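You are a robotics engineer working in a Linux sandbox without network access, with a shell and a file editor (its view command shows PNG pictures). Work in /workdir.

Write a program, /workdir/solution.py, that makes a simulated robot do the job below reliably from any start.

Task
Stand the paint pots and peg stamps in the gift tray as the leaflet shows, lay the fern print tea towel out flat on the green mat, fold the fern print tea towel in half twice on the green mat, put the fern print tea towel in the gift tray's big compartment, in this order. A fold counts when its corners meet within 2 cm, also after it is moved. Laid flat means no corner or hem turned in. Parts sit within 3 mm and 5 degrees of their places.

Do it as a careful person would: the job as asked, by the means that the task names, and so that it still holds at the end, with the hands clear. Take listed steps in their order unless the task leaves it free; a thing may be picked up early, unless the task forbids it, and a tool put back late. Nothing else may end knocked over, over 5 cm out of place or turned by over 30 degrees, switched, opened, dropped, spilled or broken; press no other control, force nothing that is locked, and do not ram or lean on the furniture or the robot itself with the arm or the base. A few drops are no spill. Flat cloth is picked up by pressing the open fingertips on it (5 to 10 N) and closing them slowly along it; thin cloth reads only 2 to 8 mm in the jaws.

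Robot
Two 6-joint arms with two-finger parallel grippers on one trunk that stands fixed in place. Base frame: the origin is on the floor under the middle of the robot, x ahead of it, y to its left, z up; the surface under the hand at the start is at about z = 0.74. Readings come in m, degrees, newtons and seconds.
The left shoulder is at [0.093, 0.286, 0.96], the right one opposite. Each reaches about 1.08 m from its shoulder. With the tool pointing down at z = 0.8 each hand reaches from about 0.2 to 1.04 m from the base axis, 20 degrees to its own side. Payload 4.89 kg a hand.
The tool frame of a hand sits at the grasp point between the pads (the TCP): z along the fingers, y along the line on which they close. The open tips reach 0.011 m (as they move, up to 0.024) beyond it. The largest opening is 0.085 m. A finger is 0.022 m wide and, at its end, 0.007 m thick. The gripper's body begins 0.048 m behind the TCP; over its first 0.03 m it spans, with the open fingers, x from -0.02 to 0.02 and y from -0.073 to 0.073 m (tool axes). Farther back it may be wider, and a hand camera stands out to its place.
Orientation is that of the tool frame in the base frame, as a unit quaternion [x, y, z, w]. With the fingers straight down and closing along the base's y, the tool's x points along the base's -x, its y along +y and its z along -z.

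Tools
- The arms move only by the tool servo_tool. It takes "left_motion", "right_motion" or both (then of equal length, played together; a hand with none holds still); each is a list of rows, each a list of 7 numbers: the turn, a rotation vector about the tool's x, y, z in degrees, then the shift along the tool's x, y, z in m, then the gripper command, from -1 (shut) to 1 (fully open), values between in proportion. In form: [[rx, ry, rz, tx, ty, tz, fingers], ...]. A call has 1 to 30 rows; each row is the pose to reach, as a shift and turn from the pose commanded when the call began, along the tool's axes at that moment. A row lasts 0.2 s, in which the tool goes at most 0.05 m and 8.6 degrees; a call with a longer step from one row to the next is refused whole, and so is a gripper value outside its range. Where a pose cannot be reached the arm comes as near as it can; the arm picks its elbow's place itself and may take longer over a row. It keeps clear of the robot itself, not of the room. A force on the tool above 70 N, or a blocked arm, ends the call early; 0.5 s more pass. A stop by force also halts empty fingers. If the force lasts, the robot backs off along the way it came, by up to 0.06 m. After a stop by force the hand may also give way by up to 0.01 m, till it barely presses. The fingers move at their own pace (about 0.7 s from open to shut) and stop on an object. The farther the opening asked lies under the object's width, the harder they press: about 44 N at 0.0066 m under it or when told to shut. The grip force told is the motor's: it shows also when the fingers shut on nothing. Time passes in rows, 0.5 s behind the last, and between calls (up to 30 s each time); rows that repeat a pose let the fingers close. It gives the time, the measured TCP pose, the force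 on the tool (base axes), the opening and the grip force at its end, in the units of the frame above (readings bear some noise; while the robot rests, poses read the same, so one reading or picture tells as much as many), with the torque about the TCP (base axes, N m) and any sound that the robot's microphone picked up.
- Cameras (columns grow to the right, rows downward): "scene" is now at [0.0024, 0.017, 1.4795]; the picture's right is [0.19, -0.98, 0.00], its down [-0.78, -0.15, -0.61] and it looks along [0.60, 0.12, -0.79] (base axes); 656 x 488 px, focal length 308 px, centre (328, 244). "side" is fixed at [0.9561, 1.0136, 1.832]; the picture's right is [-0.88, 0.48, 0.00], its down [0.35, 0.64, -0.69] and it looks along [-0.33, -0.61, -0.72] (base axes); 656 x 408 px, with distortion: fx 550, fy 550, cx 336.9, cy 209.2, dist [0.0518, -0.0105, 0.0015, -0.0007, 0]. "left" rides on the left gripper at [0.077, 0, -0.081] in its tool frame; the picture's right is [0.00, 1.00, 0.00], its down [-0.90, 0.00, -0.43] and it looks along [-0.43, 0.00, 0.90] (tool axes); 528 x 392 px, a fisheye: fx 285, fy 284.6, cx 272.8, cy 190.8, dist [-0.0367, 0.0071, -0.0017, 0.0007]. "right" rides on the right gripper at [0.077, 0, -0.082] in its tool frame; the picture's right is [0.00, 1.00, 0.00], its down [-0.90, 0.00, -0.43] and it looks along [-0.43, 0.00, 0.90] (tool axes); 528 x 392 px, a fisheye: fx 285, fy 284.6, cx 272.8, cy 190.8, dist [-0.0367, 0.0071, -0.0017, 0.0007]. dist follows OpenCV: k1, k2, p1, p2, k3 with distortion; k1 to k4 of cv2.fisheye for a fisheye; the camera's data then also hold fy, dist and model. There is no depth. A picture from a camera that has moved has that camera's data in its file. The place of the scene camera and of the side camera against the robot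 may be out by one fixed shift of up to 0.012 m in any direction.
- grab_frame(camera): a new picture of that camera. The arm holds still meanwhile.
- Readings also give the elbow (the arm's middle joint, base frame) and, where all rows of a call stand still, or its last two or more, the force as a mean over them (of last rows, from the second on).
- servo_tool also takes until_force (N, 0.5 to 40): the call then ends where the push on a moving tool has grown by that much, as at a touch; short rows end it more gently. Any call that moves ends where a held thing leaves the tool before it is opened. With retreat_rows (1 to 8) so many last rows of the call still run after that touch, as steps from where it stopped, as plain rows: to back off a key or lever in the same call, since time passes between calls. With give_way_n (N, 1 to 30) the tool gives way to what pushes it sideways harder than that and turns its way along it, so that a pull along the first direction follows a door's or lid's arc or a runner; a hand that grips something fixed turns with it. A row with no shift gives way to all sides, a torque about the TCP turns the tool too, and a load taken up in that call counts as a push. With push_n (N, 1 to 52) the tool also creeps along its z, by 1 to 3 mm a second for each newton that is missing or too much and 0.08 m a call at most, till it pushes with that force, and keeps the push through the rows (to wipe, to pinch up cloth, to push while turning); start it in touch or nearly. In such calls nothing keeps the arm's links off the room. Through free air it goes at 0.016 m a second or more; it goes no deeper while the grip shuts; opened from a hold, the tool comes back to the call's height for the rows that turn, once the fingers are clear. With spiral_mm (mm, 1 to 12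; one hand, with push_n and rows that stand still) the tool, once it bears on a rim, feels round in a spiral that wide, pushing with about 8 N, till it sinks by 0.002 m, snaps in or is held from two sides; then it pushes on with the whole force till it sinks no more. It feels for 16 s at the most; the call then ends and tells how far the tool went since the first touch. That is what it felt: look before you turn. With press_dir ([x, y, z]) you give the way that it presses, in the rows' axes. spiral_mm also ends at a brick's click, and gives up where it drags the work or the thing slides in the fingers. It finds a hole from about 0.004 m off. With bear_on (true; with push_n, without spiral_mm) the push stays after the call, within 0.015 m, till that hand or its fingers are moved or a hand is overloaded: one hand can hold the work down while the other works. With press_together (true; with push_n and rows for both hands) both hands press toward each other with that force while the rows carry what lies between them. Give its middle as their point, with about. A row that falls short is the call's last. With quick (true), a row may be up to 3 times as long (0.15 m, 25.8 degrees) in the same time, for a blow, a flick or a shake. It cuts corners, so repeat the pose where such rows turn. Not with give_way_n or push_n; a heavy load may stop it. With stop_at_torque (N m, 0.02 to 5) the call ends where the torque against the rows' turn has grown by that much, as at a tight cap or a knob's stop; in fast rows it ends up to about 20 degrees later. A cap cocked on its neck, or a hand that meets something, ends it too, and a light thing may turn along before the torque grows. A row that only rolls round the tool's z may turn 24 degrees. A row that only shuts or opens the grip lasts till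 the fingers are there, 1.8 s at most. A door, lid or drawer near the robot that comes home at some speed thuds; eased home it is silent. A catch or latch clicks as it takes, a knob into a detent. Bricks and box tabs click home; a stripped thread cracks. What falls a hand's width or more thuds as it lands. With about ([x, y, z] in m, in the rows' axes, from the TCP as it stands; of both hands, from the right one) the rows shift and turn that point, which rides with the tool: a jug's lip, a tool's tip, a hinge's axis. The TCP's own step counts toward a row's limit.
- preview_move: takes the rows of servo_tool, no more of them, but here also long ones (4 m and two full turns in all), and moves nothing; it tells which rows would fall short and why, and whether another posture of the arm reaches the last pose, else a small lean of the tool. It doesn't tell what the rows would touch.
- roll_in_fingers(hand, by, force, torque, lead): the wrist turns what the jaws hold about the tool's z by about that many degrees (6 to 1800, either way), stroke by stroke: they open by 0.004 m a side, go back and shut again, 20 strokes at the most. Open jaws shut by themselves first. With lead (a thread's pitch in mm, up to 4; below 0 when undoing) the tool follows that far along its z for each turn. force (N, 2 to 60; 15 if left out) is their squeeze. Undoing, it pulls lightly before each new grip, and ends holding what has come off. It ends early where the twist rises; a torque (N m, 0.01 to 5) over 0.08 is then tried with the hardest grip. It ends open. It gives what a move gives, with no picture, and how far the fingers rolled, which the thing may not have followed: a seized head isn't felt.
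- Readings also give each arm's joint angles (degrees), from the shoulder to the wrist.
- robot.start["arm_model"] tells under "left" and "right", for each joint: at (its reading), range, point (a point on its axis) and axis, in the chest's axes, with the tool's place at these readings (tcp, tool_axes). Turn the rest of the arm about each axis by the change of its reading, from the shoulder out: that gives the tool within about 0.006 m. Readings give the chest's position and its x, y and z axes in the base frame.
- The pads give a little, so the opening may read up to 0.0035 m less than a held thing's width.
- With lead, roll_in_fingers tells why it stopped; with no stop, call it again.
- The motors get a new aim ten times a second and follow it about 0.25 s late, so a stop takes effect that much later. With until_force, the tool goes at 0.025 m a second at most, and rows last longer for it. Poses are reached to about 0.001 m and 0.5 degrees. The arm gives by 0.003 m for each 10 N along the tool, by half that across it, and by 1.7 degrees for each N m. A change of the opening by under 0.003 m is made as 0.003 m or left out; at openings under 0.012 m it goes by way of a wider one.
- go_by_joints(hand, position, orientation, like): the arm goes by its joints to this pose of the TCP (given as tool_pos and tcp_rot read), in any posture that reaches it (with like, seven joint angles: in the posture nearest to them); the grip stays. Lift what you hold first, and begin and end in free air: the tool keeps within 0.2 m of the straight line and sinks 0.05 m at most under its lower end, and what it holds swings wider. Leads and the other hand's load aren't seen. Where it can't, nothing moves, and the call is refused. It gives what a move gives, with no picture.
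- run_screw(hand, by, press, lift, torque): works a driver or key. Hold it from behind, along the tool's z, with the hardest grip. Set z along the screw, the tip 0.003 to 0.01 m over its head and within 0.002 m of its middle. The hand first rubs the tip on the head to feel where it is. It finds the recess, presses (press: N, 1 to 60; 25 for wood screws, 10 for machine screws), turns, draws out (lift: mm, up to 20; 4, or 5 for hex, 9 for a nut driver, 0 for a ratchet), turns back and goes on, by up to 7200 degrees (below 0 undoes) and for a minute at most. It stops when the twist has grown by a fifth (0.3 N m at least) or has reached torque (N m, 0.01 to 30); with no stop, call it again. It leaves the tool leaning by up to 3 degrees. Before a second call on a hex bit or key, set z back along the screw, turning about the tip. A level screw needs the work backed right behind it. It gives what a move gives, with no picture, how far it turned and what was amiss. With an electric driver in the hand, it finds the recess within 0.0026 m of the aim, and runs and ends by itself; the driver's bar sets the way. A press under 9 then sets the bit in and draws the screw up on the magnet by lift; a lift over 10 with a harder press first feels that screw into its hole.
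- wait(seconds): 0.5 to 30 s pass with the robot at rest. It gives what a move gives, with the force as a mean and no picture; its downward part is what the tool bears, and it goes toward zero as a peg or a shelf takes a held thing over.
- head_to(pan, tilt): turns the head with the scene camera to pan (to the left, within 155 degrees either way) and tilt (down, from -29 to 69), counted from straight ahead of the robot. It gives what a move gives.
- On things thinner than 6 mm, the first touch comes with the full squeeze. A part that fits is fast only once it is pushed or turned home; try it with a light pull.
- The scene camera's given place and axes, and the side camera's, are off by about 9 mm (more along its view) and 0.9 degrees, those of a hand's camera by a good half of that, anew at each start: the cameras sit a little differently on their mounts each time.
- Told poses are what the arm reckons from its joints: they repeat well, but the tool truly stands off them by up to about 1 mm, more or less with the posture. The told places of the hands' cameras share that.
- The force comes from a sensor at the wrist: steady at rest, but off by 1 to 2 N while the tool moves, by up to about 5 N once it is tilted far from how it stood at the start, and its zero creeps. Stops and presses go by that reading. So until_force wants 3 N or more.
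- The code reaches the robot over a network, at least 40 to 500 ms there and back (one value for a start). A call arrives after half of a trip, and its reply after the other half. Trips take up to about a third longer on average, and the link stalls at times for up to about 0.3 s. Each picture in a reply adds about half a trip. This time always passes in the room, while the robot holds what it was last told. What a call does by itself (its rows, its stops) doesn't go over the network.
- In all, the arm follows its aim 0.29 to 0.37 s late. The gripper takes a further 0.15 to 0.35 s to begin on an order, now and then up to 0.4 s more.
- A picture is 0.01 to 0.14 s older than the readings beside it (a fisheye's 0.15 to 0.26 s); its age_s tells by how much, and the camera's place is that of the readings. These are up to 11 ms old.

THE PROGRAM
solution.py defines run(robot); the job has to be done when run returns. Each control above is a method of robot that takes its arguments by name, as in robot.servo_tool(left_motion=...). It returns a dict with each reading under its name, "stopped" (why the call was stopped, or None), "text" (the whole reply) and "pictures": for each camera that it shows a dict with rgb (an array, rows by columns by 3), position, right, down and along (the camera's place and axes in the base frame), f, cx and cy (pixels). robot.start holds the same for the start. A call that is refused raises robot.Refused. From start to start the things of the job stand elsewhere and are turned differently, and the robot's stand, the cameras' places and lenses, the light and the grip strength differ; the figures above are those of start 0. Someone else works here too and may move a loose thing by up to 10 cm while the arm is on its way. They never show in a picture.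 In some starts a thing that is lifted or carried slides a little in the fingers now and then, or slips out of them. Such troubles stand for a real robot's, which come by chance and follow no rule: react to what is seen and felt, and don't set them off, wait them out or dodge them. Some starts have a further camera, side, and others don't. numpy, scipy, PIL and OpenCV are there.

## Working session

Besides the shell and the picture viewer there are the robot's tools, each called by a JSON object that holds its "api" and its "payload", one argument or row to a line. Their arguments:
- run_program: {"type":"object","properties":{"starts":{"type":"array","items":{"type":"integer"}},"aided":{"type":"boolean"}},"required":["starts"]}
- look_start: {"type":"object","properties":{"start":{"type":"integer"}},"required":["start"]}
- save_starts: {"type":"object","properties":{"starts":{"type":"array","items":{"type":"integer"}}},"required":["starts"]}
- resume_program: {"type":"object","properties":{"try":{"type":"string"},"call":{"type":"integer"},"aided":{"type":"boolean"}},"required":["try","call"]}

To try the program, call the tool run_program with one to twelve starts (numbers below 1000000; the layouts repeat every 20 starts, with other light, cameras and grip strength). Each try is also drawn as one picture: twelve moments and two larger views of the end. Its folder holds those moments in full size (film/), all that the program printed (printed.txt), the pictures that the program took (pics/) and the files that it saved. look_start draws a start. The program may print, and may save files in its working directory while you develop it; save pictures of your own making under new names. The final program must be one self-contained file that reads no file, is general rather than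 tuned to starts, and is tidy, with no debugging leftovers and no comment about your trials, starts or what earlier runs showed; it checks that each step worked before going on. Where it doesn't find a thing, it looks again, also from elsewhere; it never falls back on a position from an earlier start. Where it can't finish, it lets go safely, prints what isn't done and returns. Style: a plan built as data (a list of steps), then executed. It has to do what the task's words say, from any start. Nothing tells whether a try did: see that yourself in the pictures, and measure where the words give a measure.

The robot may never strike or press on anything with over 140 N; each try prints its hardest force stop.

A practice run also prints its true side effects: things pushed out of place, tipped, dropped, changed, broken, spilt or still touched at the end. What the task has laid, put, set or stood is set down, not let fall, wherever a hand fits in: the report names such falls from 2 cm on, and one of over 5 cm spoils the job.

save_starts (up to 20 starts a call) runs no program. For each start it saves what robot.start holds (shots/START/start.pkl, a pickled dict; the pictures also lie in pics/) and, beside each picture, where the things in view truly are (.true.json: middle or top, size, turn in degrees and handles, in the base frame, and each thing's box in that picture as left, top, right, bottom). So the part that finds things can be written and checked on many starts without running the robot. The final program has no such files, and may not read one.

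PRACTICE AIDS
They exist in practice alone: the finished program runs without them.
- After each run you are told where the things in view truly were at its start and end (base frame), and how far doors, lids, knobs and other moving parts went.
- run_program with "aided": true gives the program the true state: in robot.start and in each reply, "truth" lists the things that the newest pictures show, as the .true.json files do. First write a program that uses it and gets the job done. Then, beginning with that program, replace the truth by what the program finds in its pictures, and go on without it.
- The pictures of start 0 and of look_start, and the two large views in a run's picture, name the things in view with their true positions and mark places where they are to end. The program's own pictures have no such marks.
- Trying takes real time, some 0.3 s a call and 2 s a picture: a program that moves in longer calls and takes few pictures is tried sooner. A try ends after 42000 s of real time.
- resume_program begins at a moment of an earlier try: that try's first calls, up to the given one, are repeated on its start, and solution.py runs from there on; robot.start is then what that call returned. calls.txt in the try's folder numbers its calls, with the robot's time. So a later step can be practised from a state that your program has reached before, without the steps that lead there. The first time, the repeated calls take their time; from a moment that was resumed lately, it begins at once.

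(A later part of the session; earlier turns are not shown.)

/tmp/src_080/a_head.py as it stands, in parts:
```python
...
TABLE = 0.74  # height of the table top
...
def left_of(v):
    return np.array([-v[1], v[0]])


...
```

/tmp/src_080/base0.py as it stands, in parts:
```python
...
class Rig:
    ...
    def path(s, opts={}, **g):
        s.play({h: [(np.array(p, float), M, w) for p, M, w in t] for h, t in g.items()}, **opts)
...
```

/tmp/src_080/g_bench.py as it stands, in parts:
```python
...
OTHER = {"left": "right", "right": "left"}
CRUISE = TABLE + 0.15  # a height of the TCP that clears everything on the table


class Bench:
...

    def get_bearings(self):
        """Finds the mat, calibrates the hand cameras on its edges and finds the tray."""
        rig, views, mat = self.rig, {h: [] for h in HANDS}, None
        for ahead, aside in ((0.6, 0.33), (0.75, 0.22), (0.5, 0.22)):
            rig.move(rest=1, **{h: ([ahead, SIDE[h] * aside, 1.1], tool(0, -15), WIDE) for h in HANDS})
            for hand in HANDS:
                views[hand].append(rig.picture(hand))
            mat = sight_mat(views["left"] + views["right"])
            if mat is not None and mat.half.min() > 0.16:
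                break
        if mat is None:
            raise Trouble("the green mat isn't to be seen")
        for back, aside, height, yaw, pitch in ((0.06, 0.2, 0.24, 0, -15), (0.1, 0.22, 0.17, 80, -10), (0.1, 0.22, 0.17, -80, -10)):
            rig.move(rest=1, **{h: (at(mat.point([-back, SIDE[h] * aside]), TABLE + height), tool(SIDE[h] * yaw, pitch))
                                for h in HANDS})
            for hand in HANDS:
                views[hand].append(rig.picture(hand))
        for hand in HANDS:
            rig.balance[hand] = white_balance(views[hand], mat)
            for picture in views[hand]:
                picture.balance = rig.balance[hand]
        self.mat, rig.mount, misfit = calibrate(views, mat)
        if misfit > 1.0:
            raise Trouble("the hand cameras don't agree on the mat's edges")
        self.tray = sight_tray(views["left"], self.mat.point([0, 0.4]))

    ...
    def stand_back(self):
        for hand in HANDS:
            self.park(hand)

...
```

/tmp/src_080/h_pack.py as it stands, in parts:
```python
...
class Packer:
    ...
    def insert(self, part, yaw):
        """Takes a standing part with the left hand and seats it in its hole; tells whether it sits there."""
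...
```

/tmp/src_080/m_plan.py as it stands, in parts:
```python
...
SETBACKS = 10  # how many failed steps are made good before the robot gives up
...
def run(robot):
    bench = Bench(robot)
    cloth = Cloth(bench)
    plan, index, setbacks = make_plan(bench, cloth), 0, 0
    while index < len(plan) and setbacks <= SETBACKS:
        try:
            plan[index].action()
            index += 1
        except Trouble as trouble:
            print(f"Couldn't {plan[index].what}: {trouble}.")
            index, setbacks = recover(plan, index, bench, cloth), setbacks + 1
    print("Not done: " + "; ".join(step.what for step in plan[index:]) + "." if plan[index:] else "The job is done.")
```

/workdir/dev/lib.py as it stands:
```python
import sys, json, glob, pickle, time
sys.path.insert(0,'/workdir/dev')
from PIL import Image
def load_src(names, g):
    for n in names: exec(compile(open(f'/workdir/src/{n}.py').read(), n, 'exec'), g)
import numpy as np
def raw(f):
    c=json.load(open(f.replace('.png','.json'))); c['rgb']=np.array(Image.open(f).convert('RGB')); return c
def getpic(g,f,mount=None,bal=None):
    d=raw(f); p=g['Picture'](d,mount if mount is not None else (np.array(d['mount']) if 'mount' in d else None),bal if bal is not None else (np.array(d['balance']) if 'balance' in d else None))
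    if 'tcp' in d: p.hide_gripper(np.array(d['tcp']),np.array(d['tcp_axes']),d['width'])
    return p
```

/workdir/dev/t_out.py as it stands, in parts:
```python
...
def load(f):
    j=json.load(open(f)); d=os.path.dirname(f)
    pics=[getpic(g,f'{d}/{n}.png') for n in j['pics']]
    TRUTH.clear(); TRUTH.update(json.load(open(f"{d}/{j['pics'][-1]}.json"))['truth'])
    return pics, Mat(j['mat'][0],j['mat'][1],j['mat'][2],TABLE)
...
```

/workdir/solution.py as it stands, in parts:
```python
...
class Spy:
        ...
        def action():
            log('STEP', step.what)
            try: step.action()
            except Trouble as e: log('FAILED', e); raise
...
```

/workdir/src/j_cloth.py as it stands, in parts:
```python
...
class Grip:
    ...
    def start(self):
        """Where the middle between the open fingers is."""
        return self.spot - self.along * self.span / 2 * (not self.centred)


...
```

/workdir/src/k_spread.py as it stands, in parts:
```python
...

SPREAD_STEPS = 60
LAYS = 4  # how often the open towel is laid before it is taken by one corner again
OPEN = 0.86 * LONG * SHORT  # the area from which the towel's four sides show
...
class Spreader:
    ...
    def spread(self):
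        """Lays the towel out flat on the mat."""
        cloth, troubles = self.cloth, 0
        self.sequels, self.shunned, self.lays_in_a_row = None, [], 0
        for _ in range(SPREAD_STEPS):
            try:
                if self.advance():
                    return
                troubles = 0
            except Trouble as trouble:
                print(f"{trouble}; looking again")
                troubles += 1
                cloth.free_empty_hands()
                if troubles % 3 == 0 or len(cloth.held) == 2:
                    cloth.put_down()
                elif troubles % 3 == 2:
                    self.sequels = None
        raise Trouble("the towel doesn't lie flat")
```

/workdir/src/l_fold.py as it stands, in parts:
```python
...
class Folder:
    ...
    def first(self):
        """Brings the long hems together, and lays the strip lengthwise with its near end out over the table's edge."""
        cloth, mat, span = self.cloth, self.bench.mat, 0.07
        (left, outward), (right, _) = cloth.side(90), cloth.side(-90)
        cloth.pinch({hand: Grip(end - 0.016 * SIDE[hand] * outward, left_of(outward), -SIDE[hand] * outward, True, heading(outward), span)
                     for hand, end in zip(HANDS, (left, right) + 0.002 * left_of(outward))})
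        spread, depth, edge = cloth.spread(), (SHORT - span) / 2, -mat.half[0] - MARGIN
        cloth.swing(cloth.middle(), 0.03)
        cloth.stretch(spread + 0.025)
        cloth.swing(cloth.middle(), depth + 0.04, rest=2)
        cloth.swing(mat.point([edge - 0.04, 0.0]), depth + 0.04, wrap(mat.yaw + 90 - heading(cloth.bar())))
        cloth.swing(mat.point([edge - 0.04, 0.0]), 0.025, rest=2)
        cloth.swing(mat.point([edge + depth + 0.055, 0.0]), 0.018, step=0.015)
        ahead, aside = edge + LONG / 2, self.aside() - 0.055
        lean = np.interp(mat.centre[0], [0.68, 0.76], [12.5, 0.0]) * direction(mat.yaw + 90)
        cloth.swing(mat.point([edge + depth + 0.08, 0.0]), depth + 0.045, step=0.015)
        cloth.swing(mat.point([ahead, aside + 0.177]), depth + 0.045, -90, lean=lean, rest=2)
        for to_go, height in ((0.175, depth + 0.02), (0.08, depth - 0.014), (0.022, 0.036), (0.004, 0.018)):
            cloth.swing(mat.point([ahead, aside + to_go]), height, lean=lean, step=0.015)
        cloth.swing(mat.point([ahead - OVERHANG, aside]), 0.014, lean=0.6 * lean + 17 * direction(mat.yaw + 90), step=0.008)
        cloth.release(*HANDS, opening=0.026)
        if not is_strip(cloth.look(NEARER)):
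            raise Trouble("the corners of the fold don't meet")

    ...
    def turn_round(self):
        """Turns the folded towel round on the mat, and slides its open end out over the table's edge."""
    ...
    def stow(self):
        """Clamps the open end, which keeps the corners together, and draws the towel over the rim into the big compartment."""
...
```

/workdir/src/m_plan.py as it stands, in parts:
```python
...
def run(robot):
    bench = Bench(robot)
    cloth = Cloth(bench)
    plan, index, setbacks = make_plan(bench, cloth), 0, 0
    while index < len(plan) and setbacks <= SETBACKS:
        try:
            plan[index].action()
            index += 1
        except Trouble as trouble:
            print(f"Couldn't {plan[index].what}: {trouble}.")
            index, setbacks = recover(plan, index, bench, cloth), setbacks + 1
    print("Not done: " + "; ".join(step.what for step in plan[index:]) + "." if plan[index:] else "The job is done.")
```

```bash
cd /workdir; diff /tmp/src_080/l_fold.py src/l_fold.py | grep '^<' | cut -c1-200; diff /tmp/src_080/j_cloth.py src/j_cloth.py | grep '^<' | cut -c1-200
```

```text
< OVERHANG = 0.024  # how far the strip's end is laid out over the table's edge
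< DEEP = 0.029  # the same for the open end of the twice folded towel, where the fingers have to reach four layers
< NEARER = 0.07  # how much nearer than usual a look has to reach to see that end
<     return fits(outline, (0.128, 0.158), (0.415, 0.452))
<     def side(self, angle):
<         """The middle and the outward normal of the towel's side that faces most nearly that way on the mat."""
<         frame, way = self.cloth.outline.frame(), direction(self.bench.mat.yaw + angle)
<         sides = [((first + last) / 2, left_of(unit(first - last))) for first, last in zip(frame, np.roll(frame, -1, 0))]
<         return max(sides, key=lambda side: side[1] @ way)
< 
<     def edge(self):
<         """A point of the table's front edge, and its direction."""
<         mat = self.bench.mat
<         return mat.point([-mat.half[0] - MARGIN, self.aside()]), direction(mat.yaw + 90)
< 
<         return (self.edge()[0] - self.side(180)[0]) @ direction(self.bench.mat.yaw)
<             (near, outward), inset = self.side(180), max(overhang, self.overhang()) + 0.016
<             self.cloth.slide("left", grip, (self.edge()[0] + (inset - overhang) * direction(self.bench.mat.yaw), 0.0))
<             self.cloth.look(NEARER)
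<         (left, outward), (right, _) = self.side(90), self.side(-90)
<                      for hand, end in zip(HANDS, (left, right))})
<         ahead, aside, lean = edge + LONG / 2, self.aside() - 0.055, 25 * direction(mat.yaw + 90)
<         cloth.swing(mat.point([ahead, aside + 0.177]), depth + 0.045, -90, lean=lean / 2, rest=2)
<             cloth.swing(mat.point([ahead, aside + to_go]), height, lean=lean / 2, step=0.015)
<         cloth.swing(mat.point([ahead - OVERHANG, aside]), 0.013, lean=lean, step=0.008)
<         (far, _), (left, outward), (right, inward) = self.side(0), self.side(90), self.side(-90)
<         way, edge = left_of(unit(inward - outward)), self.edge()
<         cloth, mat, outward = self.cloth, self.bench.mat, self.side(180)[1]
<         cloth.slide("left", grip, (pivot, 0.0), (pivot, half_turn / 2), (pivot, half_turn / 2), (goal, 0.0))
<         cloth.clasp({"left": crossing(self.side(180), self.edge()) - 0.01 * left_of(ahead)}, ahead, DEEP, closer=0.005, dip=0.036)
<     def slide(self, hand, grip, *legs):
<         """Presses the open fingertips on all layers and slides them; each leg is a goal for the grip's spot and a twist."""
<         rig = self.rig
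<         self.approach(hand, grip, self.stance(hand, grip))
<         self.press({hand: grip}, 5.0)
<         offset, stopped = rig.aim[hand][0][:2] - grip.spot, None
<         for goal, twist in legs:
<             place, axes = rig.aim[hand]
<             track = rig.track(hand, [(at(goal + offset, place[2]), turn("z", twist) @ axes)], step=0.008, rows=1 + abs(twist) // 4.5)
<             stopped = stopped or rig.play({hand: track + track[-1:]}, push_n=5.0)
<         self.release(hand, opening=grip.span)
<     def clasp(self, spots, way, overhang, closer=0.0, dip=0.03):
<         arc = [np.maximum(overhang * direction(angle) - (overhang - 0.005) * direction(52) - [closer, 0], [0.004, -dip]) for angle in (-30, 0, 25, 45)]
<             axes = leaning(38 * way) @ tool(grip.yaw)
```

```bash
cd /workdir; cat dev/t_moves.py | head -40; cat src/a_head.py; grep -n "" src/d_mat.py | grep -E '^[0-9]+:$' | tr '\n' ' '
```

```text
import sys,json,glob,pickle,types; sys.path.insert(0,'dev')
from lib import *
g={}; load_src(['a_head','b_camera','c_rig','d_mat','e_parts','f_tray','g_bench','h_pack','i_towel','j_cloth','k_spread','l_fold','m_plan'],g); globals().update(g)
np.set_printoptions(precision=0,suppress=True)
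start=pickle.load(open('shots/0/start.pkl','rb'))
def setup(d,o):
    bench=Bench(types.SimpleNamespace(start=start)); cloth=Cloth(bench); j=json.load(open(f'{d}/{o}.json')); bench.mat=Mat(*j['mat'],TABLE)
    out=Outline([getpic(g,f'{d}/{p}.png') for p in j['pics']],bench.mat); return bench,cloth,Spreader(cloth),out,j
def hold(bench,cloth,hand,local,h):
    cloth.held[hand]=Grip([0,0],[1,0],[0,1]); bench.rig.aim[hand]=(at(bench.mat.point(local),TABLE+h+0.0235),tool())
def report(tag,s,moves):
    ok=[m for m in sorted(moves,key=lambda m:m.cost) if s.is_feasible(m)][:2]
    print(tag,[(round(m.cost,1),getattr(m.then,'__name__','partial'),{h[0]:(gr.spot*1000,round(gr.yaw),gr.centred) for h,gr in m.grips.items()}) for m in ok[:1]], [round(m.cost,1) for m in ok[1:]])
if __name__=='__main__':
  for st in (0,1,13,6,8):
    d=f'runs/032_start{st}'
    b,c,s,o,j=setup(d,'o01'); report(f'{st} heap',s,[*s.far_hem(o),*s.any_corners(o,HANDS)])
    b,c,s,o,j=setup(d,'o02'); hold(b,c,'left',[min(0,.72-b.mat.centre[0]),.3],.09); report(' trailed',s,[*s.far_ends(o,'left'),*s.any_corners(o,['right'])])
    b,c,s,o,j=setup(d,'o03'); hold(b,c,'right',[.12 if st!=8 else .08,-.21 if st!=8 else -.25],.022); report(' tri',s,[*s.hem_ends(o,'right',(0.19,0.34),-1,s.lay_by_short_hem),*s.any_corners(o,['left'])])
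    b,c,s,o,j=setup(d,'o04'); hold(b,c,'left',[-.198,.2],.1); report(' short',s,[*s.hem_ends(o,'left',(0.3,0.45),1,s.lay_by_long_hem),*s.any_corners(o,['right'])])
    b,c,s,o,j=setup(d,'o05'); report(f' long {s.is_flat(o)}',s,[*s.far_hem(o),*s.any_corners(o,HANDS)])
  for d in ('runs/015_start3','runs/016_start10','runs/016_start9'):
    f=sorted(glob.glob(d+'/p*.png'))[-1]; p=getpic(g,f); T=json.load(open(f[:-3]+'json'))['truth']['gift tray']
    b.tray=Tray(np.array(T['centre'][:2])+[.02,.01],T['yaw']+6); b.packed=list(HOLES); b.look=lambda *a,**k:p; P=Packer(b)
    t=time.time(); r=P.find_packed(); print(len(r),(b.tray.centre-T['centre'][:2])*1000,b.tray.yaw-T['yaw'],round(time.time()-t,1), [P.seating(n,0) for n in list(HOLES)[:3]])
  b.tray=Tray([0.86,0.45],-90); print([P.seating(n,0) for n in HOLES])
"""Packs the gift set: stands the pots and stamps in the tray, then spreads, folds and adds the towel.

Lengths are in metres and angles in degrees, in the robot's base frame.
"""
import collections
import contextlib
import functools

import cv2
import numpy as np
from scipy import ndimage
from scipy.optimize import least_squares
from scipy.sparse import coo_matrix, csgraph
from scipy.spatial.transform import Rotation

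HANDS = ("left", "right")
UP = np.array([0.0, 0.0, 1.0])
TABLE = 0.74  # height of the table top
WIDE = 0.085  # the largest opening


class Trouble(Exception):
    """A step didn't work out."""


# ---------------------------------------------------------------- geometry

def turn(axis, degrees):
    return Rotation.from_euler(axis, degrees, degrees=True).as_matrix()


def tool(yaw=0.0, pitch=0.0, roll=0.0):
    """Tool axes: fingers down and camera toward the robot at zero; pitch swings the tips away from the camera."""
    return turn("z", yaw) @ turn("y", -pitch) @ turn("x", roll) @ np.diag([-1.0, 1.0, -1.0])


def yaw_of(axes):
    return float(np.degrees(np.arctan2(-axes[0, 1], axes[1, 1])))


def leaning(lean):
    """The turn that swings fingers which point down toward a level vector, by as many degrees as it is long."""
    return Rotation.from_rotvec([lean[1], -lean[0], 0.0], degrees=True).as_matrix()


def between(first, last, share):
    """Tool axes part of the way from first to last, turning by way of zero yaw, where the wrist has room."""
    yaws = yaw_of(first), yaw_of(last)
    lean, last_lean = turn("z", -yaws[0]) @ first, turn("z", -yaws[1]) @ last
    change = Rotation.from_matrix(lean.T @ last_lean).as_rotvec()
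    return turn("z", yaws[0] + share * (yaws[1] - yaws[0])) @ lean @ Rotation.from_rotvec(share * change).as_matrix()


def unit(v):
    v = np.asarray(v, float)
    return v / max(np.linalg.norm(v), 1e-12)


def heading(v):
    return float(np.degrees(np.arctan2(v[1], v[0])))


def direction(degrees):
    return np.array([np.cos(np.radians(degrees)), np.sin(np.radians(degrees))])


def left_of(v):
    return np.array([-v[1], v[0]])


def wrap(degrees, period=360.0):
    return (degrees + period / 2) % period - period / 2


def at(xy, z):
    xy = np.asarray(xy, float)[..., :2]
    return np.concatenate([xy, np.broadcast_to(z, xy.shape[:-1])[..., None]], -1)


def distance(a, b):
    return float(np.linalg.norm(np.asarray(a) - np.asarray(b)))


def tip_reach(width):
    """How far the fingertips stand beyond the TCP at an opening."""
    return float(np.interp(width, [0.02, 0.03, 0.04, 0.06, WIDE], [0.0235, 0.023, 0.0218, 0.018, 0.0101]))


2: 4: 5: 9: 10: 13: 14: 18: 19: 23: 24: 27: 33: 36: 39: 42: 46: 47: 50: 51: 54: 55: 58: 59: 63: 64: 77: 78: 81: 84: 87: 90: 96: 97: 107: 108: 115: 116: 122: 128: 134: 150: 151: 
```

```bash
cd /workdir; sed -n 1,25p src/d_mat.py; python - <<'E'
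import re
def sub(f, a, b):
    s = open(f).read(); assert s.count(a) == 1, (f, a, s.count(a)); open(f, 'w').write(s.replace(a, b))
sub('src/l_fold.py', '(left, right) + 0.002 * left_of(outward)', '(left, right) + 0.004 * left_of(outward)')
sub('src/k_spread.py', 'SPREAD_STEPS = 60\n', '')
sub('src/k_spread.py', 'for _ in range(SPREAD_STEPS):', 'while self.bench.has_time():')
sub('src/g_bench.py', "CRUISE = TABLE + 0.15  # a height of the TCP that clears everything on the table\n", "CRUISE = TABLE + 0.15  # a height of the TCP that clears everything on the table\nPATIENCE = 2600  # seconds, after which no failed step is begun anew\n")
sub('src/g_bench.py', '''    def get_bearings(self):''', '''    def has_time(self):
        return self.rig.reading["t"] - self.rig.robot.start["t"] < PATIENCE

    def get_bearings(self):''')
sub('src/m_plan.py', '''    while index < len(plan) and setbacks <= SETBACKS:
''', '''    while index < len(plan):
''')
sub('src/m_plan.py', '''setbacks + 1
''', '''setbacks + 1
            if setbacks > SETBACKS or not bench.has_time():
                break
''')
E
python - <<'E'
import pickle
s = pickle.load(open('/workdir/shots/0/start.pkl','rb')); print([k for k in s], s['t'])
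E
grep -n '"t"' src/z_dev*.py | head -3; grep -n "'t'" src/z_dev*.py | head -3; ls runs/085_start105 | grep -E '^o0|^o1' | tr '\n' ' '; tail -3 runs/085_start105/log.txt | cut -c1-200
```

```text
# ---------------------------------------------------------------- the mat, and the hand cameras' true mounts

MAT_TINT = np.array([0.66, 1.0, 0.79])  # red, green and blue of the mat in white light


@functools.lru_cache(maxsize=8)
def blurred(picture, sigma):
    return cv2.GaussianBlur(picture.rgb.astype(np.float32), (0, 0), sigma)


def smooth(picture, sigma=0.8):
    return blurred(picture, sigma) * picture.balance.astype(np.float32)


def is_mat(colour):
    red, green, blue = np.moveaxis(colour, -1, 0)
    return (green > 25) & (red < 0.86 * green) & (red > 0.42 * green) & (blue < 0.97 * green) & (blue > 0.62 * green)


def is_wood(colour):
    red, green, blue = np.moveaxis(colour, -1, 0)
    return (green > 50) & (red > 1.03 * green) & (red < 1.35 * green) & (blue < 0.88 * green) & (blue > 0.55 * green)


class Chart:
['stopped', 'text', 't', 'left_tool_pos', 'left_tcp_rot', 'left_wrist_force', 'left_wrist_torque', 'left_grip_width', 'left_finger_force', 'left_joint angles', 'left_elbow', 'right_tool_pos', 'right_tcp_rot', 'right_wrist_force', 'right_wrist_torque', 'right_grip_width', 'right_finger_force', 'right_joint angles', 'right_elbow', 'chest position', 'chest axes', 'head pan, tilt', 'pictures', 'arm_model'] 0.0
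src/z_dev.py:8:    print(f"[{_state.get('t', 0):6.1f} c{_state['calls']}]", *a, file=_log, flush=True)
src/z_dev.py:15:        if 't' in rep: _state['t'] = rep['t']
src/z_dev.py:19:            if _state.get('t', 0) > _state.get('cap', 1400): raise RuntimeError('CAPPED')
o01.json o01.png o02.json o02.png o03.json o03.png o04.json o04.png o05.json o05.png o06.json o06.png o07.json o07.png o08.json o08.png o09.json o09.png o10.json o10.png o11.json o11.png o12.json o12.png o13.json o13.png o14.json o14.png o15.json o15.png o16.json o16.png                                                       ^^^^^
UnboundLocalError: cannot access local variable 'cloth' where it is not associated with a value
```

```bash
cd /workdir; cat > dev/t_mock.py <<'E'
import sys, json, pickle, glob; sys.path.insert(0, 'dev')
from lib import *
from scipy.spatial.transform import Rotation as R
start = pickle.load(open('shots/5/start.pkl', 'rb'))
class Mock:
    class Refused(Exception): pass
    def __init__(s): s.start = start; s.r = {k: v for k, v in start.items() if k != 'pictures'}; s.calls = []
    def servo_tool(s, **k):
        s.calls.append(k); s.r = dict(s.r, stopped=None)
        for h in ('left', 'right'):
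            if h + '_motion' in k:
                rows = np.array(k[h + '_motion']); assert len(rows) <= 30 and np.linalg.norm(np.diff(np.r_[[np.zeros(3)], rows[:, 3:6]], axis=0), axis=1).max() <= 0.0501
                row = rows[-1]; F = R.from_quat(s.r[h + '_tcp_rot'])
                s.r[h + '_tool_pos'] = np.array(s.r[h + '_tool_pos']) + F.apply(row[3:6]); s.r[h + '_tcp_rot'] = (F * R.from_rotvec(row[:3], degrees=True)).as_quat(); s.r[h + '_grip_width'] = max(0.004, (row[6] + 1) * 0.0425)
        return s.r
res = []
for src in ('/tmp/src_080', 'src'):
    g = {}; exec(''.join(open(f).read() for f in sorted(glob.glob(src + '/[a-x]_*.py'))), g)
    d = 'runs/085_start105'; j = json.load(open(d + '/o16.json')); m = Mock(); b = g['Bench'](m); c = g['Cloth'](b); b.mat = g['Mat'](*j['mat'], 0.74)
    pics = [getpic(g, f'{d}/{p}.png') for p in j['pics']]; o = g['Outline'](pics, b.mat); c.outline = o
    c.look = lambda *a: o; o.shift = lambda *a: np.zeros(2); b.rig.picture = lambda h: None; b.tray = g['Tray']([0.66, 0.48], -80)
    c.look_at_tray = lambda: (np.zeros((3, 2)), None)
    f = g['Folder'](c); b.stand_back(); f.turn_round(); n = len(m.calls)
    try: f.stow()
    except g['Trouble'] as e: print('trouble', e)
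    print(src, n, len(m.calls)); res.append(m.calls)
for a, b in zip(*res):
    assert a.keys() == b.keys(), (a.keys(), b.keys())
    for k in a:
        if np.shape(a[k]) != np.shape(b[k]) or np.abs(np.array(a[k]) - b[k]).max() > 1e-6: print('DIFF', k, np.shape(a[k]), np.shape(b[k]))
print('compared')
E
python dev/t_mock.py
```

```text
trouble the towel doesn't lie neatly in the big compartment
/tmp/src_080 12 32
trouble the towel doesn't lie neatly in the big compartment
src 12 32
compared
```

```bash
cd /workdir; python - <<'E'
def sub(f, a, b):
    s = open(f).read(); assert s.count(a) == 1, (f, a, s.count(a)); open(f, 'w').write(s.replace(a, b))
sub('src/m_plan.py', '''            plan[index].action()
''', '''            plan[index].action()
            print(f"Done at {bench.rig.reading['t']:.0f} s: {plan[index].what}.")
''')
E
cat > final.sh <<'E'
#!/bin/bash
cd /workdir; cat src/[a-x]_*.py > solution.py; python -m py_compile solution.py && python dev/names.py solution.py && python dev/unbound.py solution.py && wc -l solution.py
E
chmod +x final.sh; ./final.sh; grep -n "print(" solution.py; tail -20 solution.py; rm -rf /tmp/src_086; cp -r src /tmp/src_086
```

```text
ATTR? outline min 554
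2245 solution.py
1217:                print(f"{trouble}; looking again")
2042:                print(f"{trouble}; looking again")
2238:            print(f"Done at {bench.rig.reading['t']:.0f} s: {plan[index].what}.")
2241:            print(f"Couldn't {plan[index].what}: {trouble}.")
2245:    print("Not done: " + "; ".join(step.what for step in plan[index:]) + "." if plan[index:] else "The job is done.")
    while plan[index].needs and not (outline and plan[index].needs(outline)):
        index -= 1
    return index


def run(robot):
    bench = Bench(robot)
    cloth = Cloth(bench)
    plan, index, setbacks = make_plan(bench, cloth), 0, 0
    while index < len(plan):
        try:
            plan[index].action()
            print(f"Done at {bench.rig.reading['t']:.0f} s: {plan[index].what}.")
            index += 1
        except Trouble as trouble:
            print(f"Couldn't {plan[index].what}: {trouble}.")
            index, setbacks = recover(plan, index, bench, cloth), setbacks + 1
            if setbacks > SETBACKS or not bench.has_time():
                break
    print("Not done: " + "; ".join(step.what for step in plan[index:]) + "." if plan[index:] else "The job is done.")
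```

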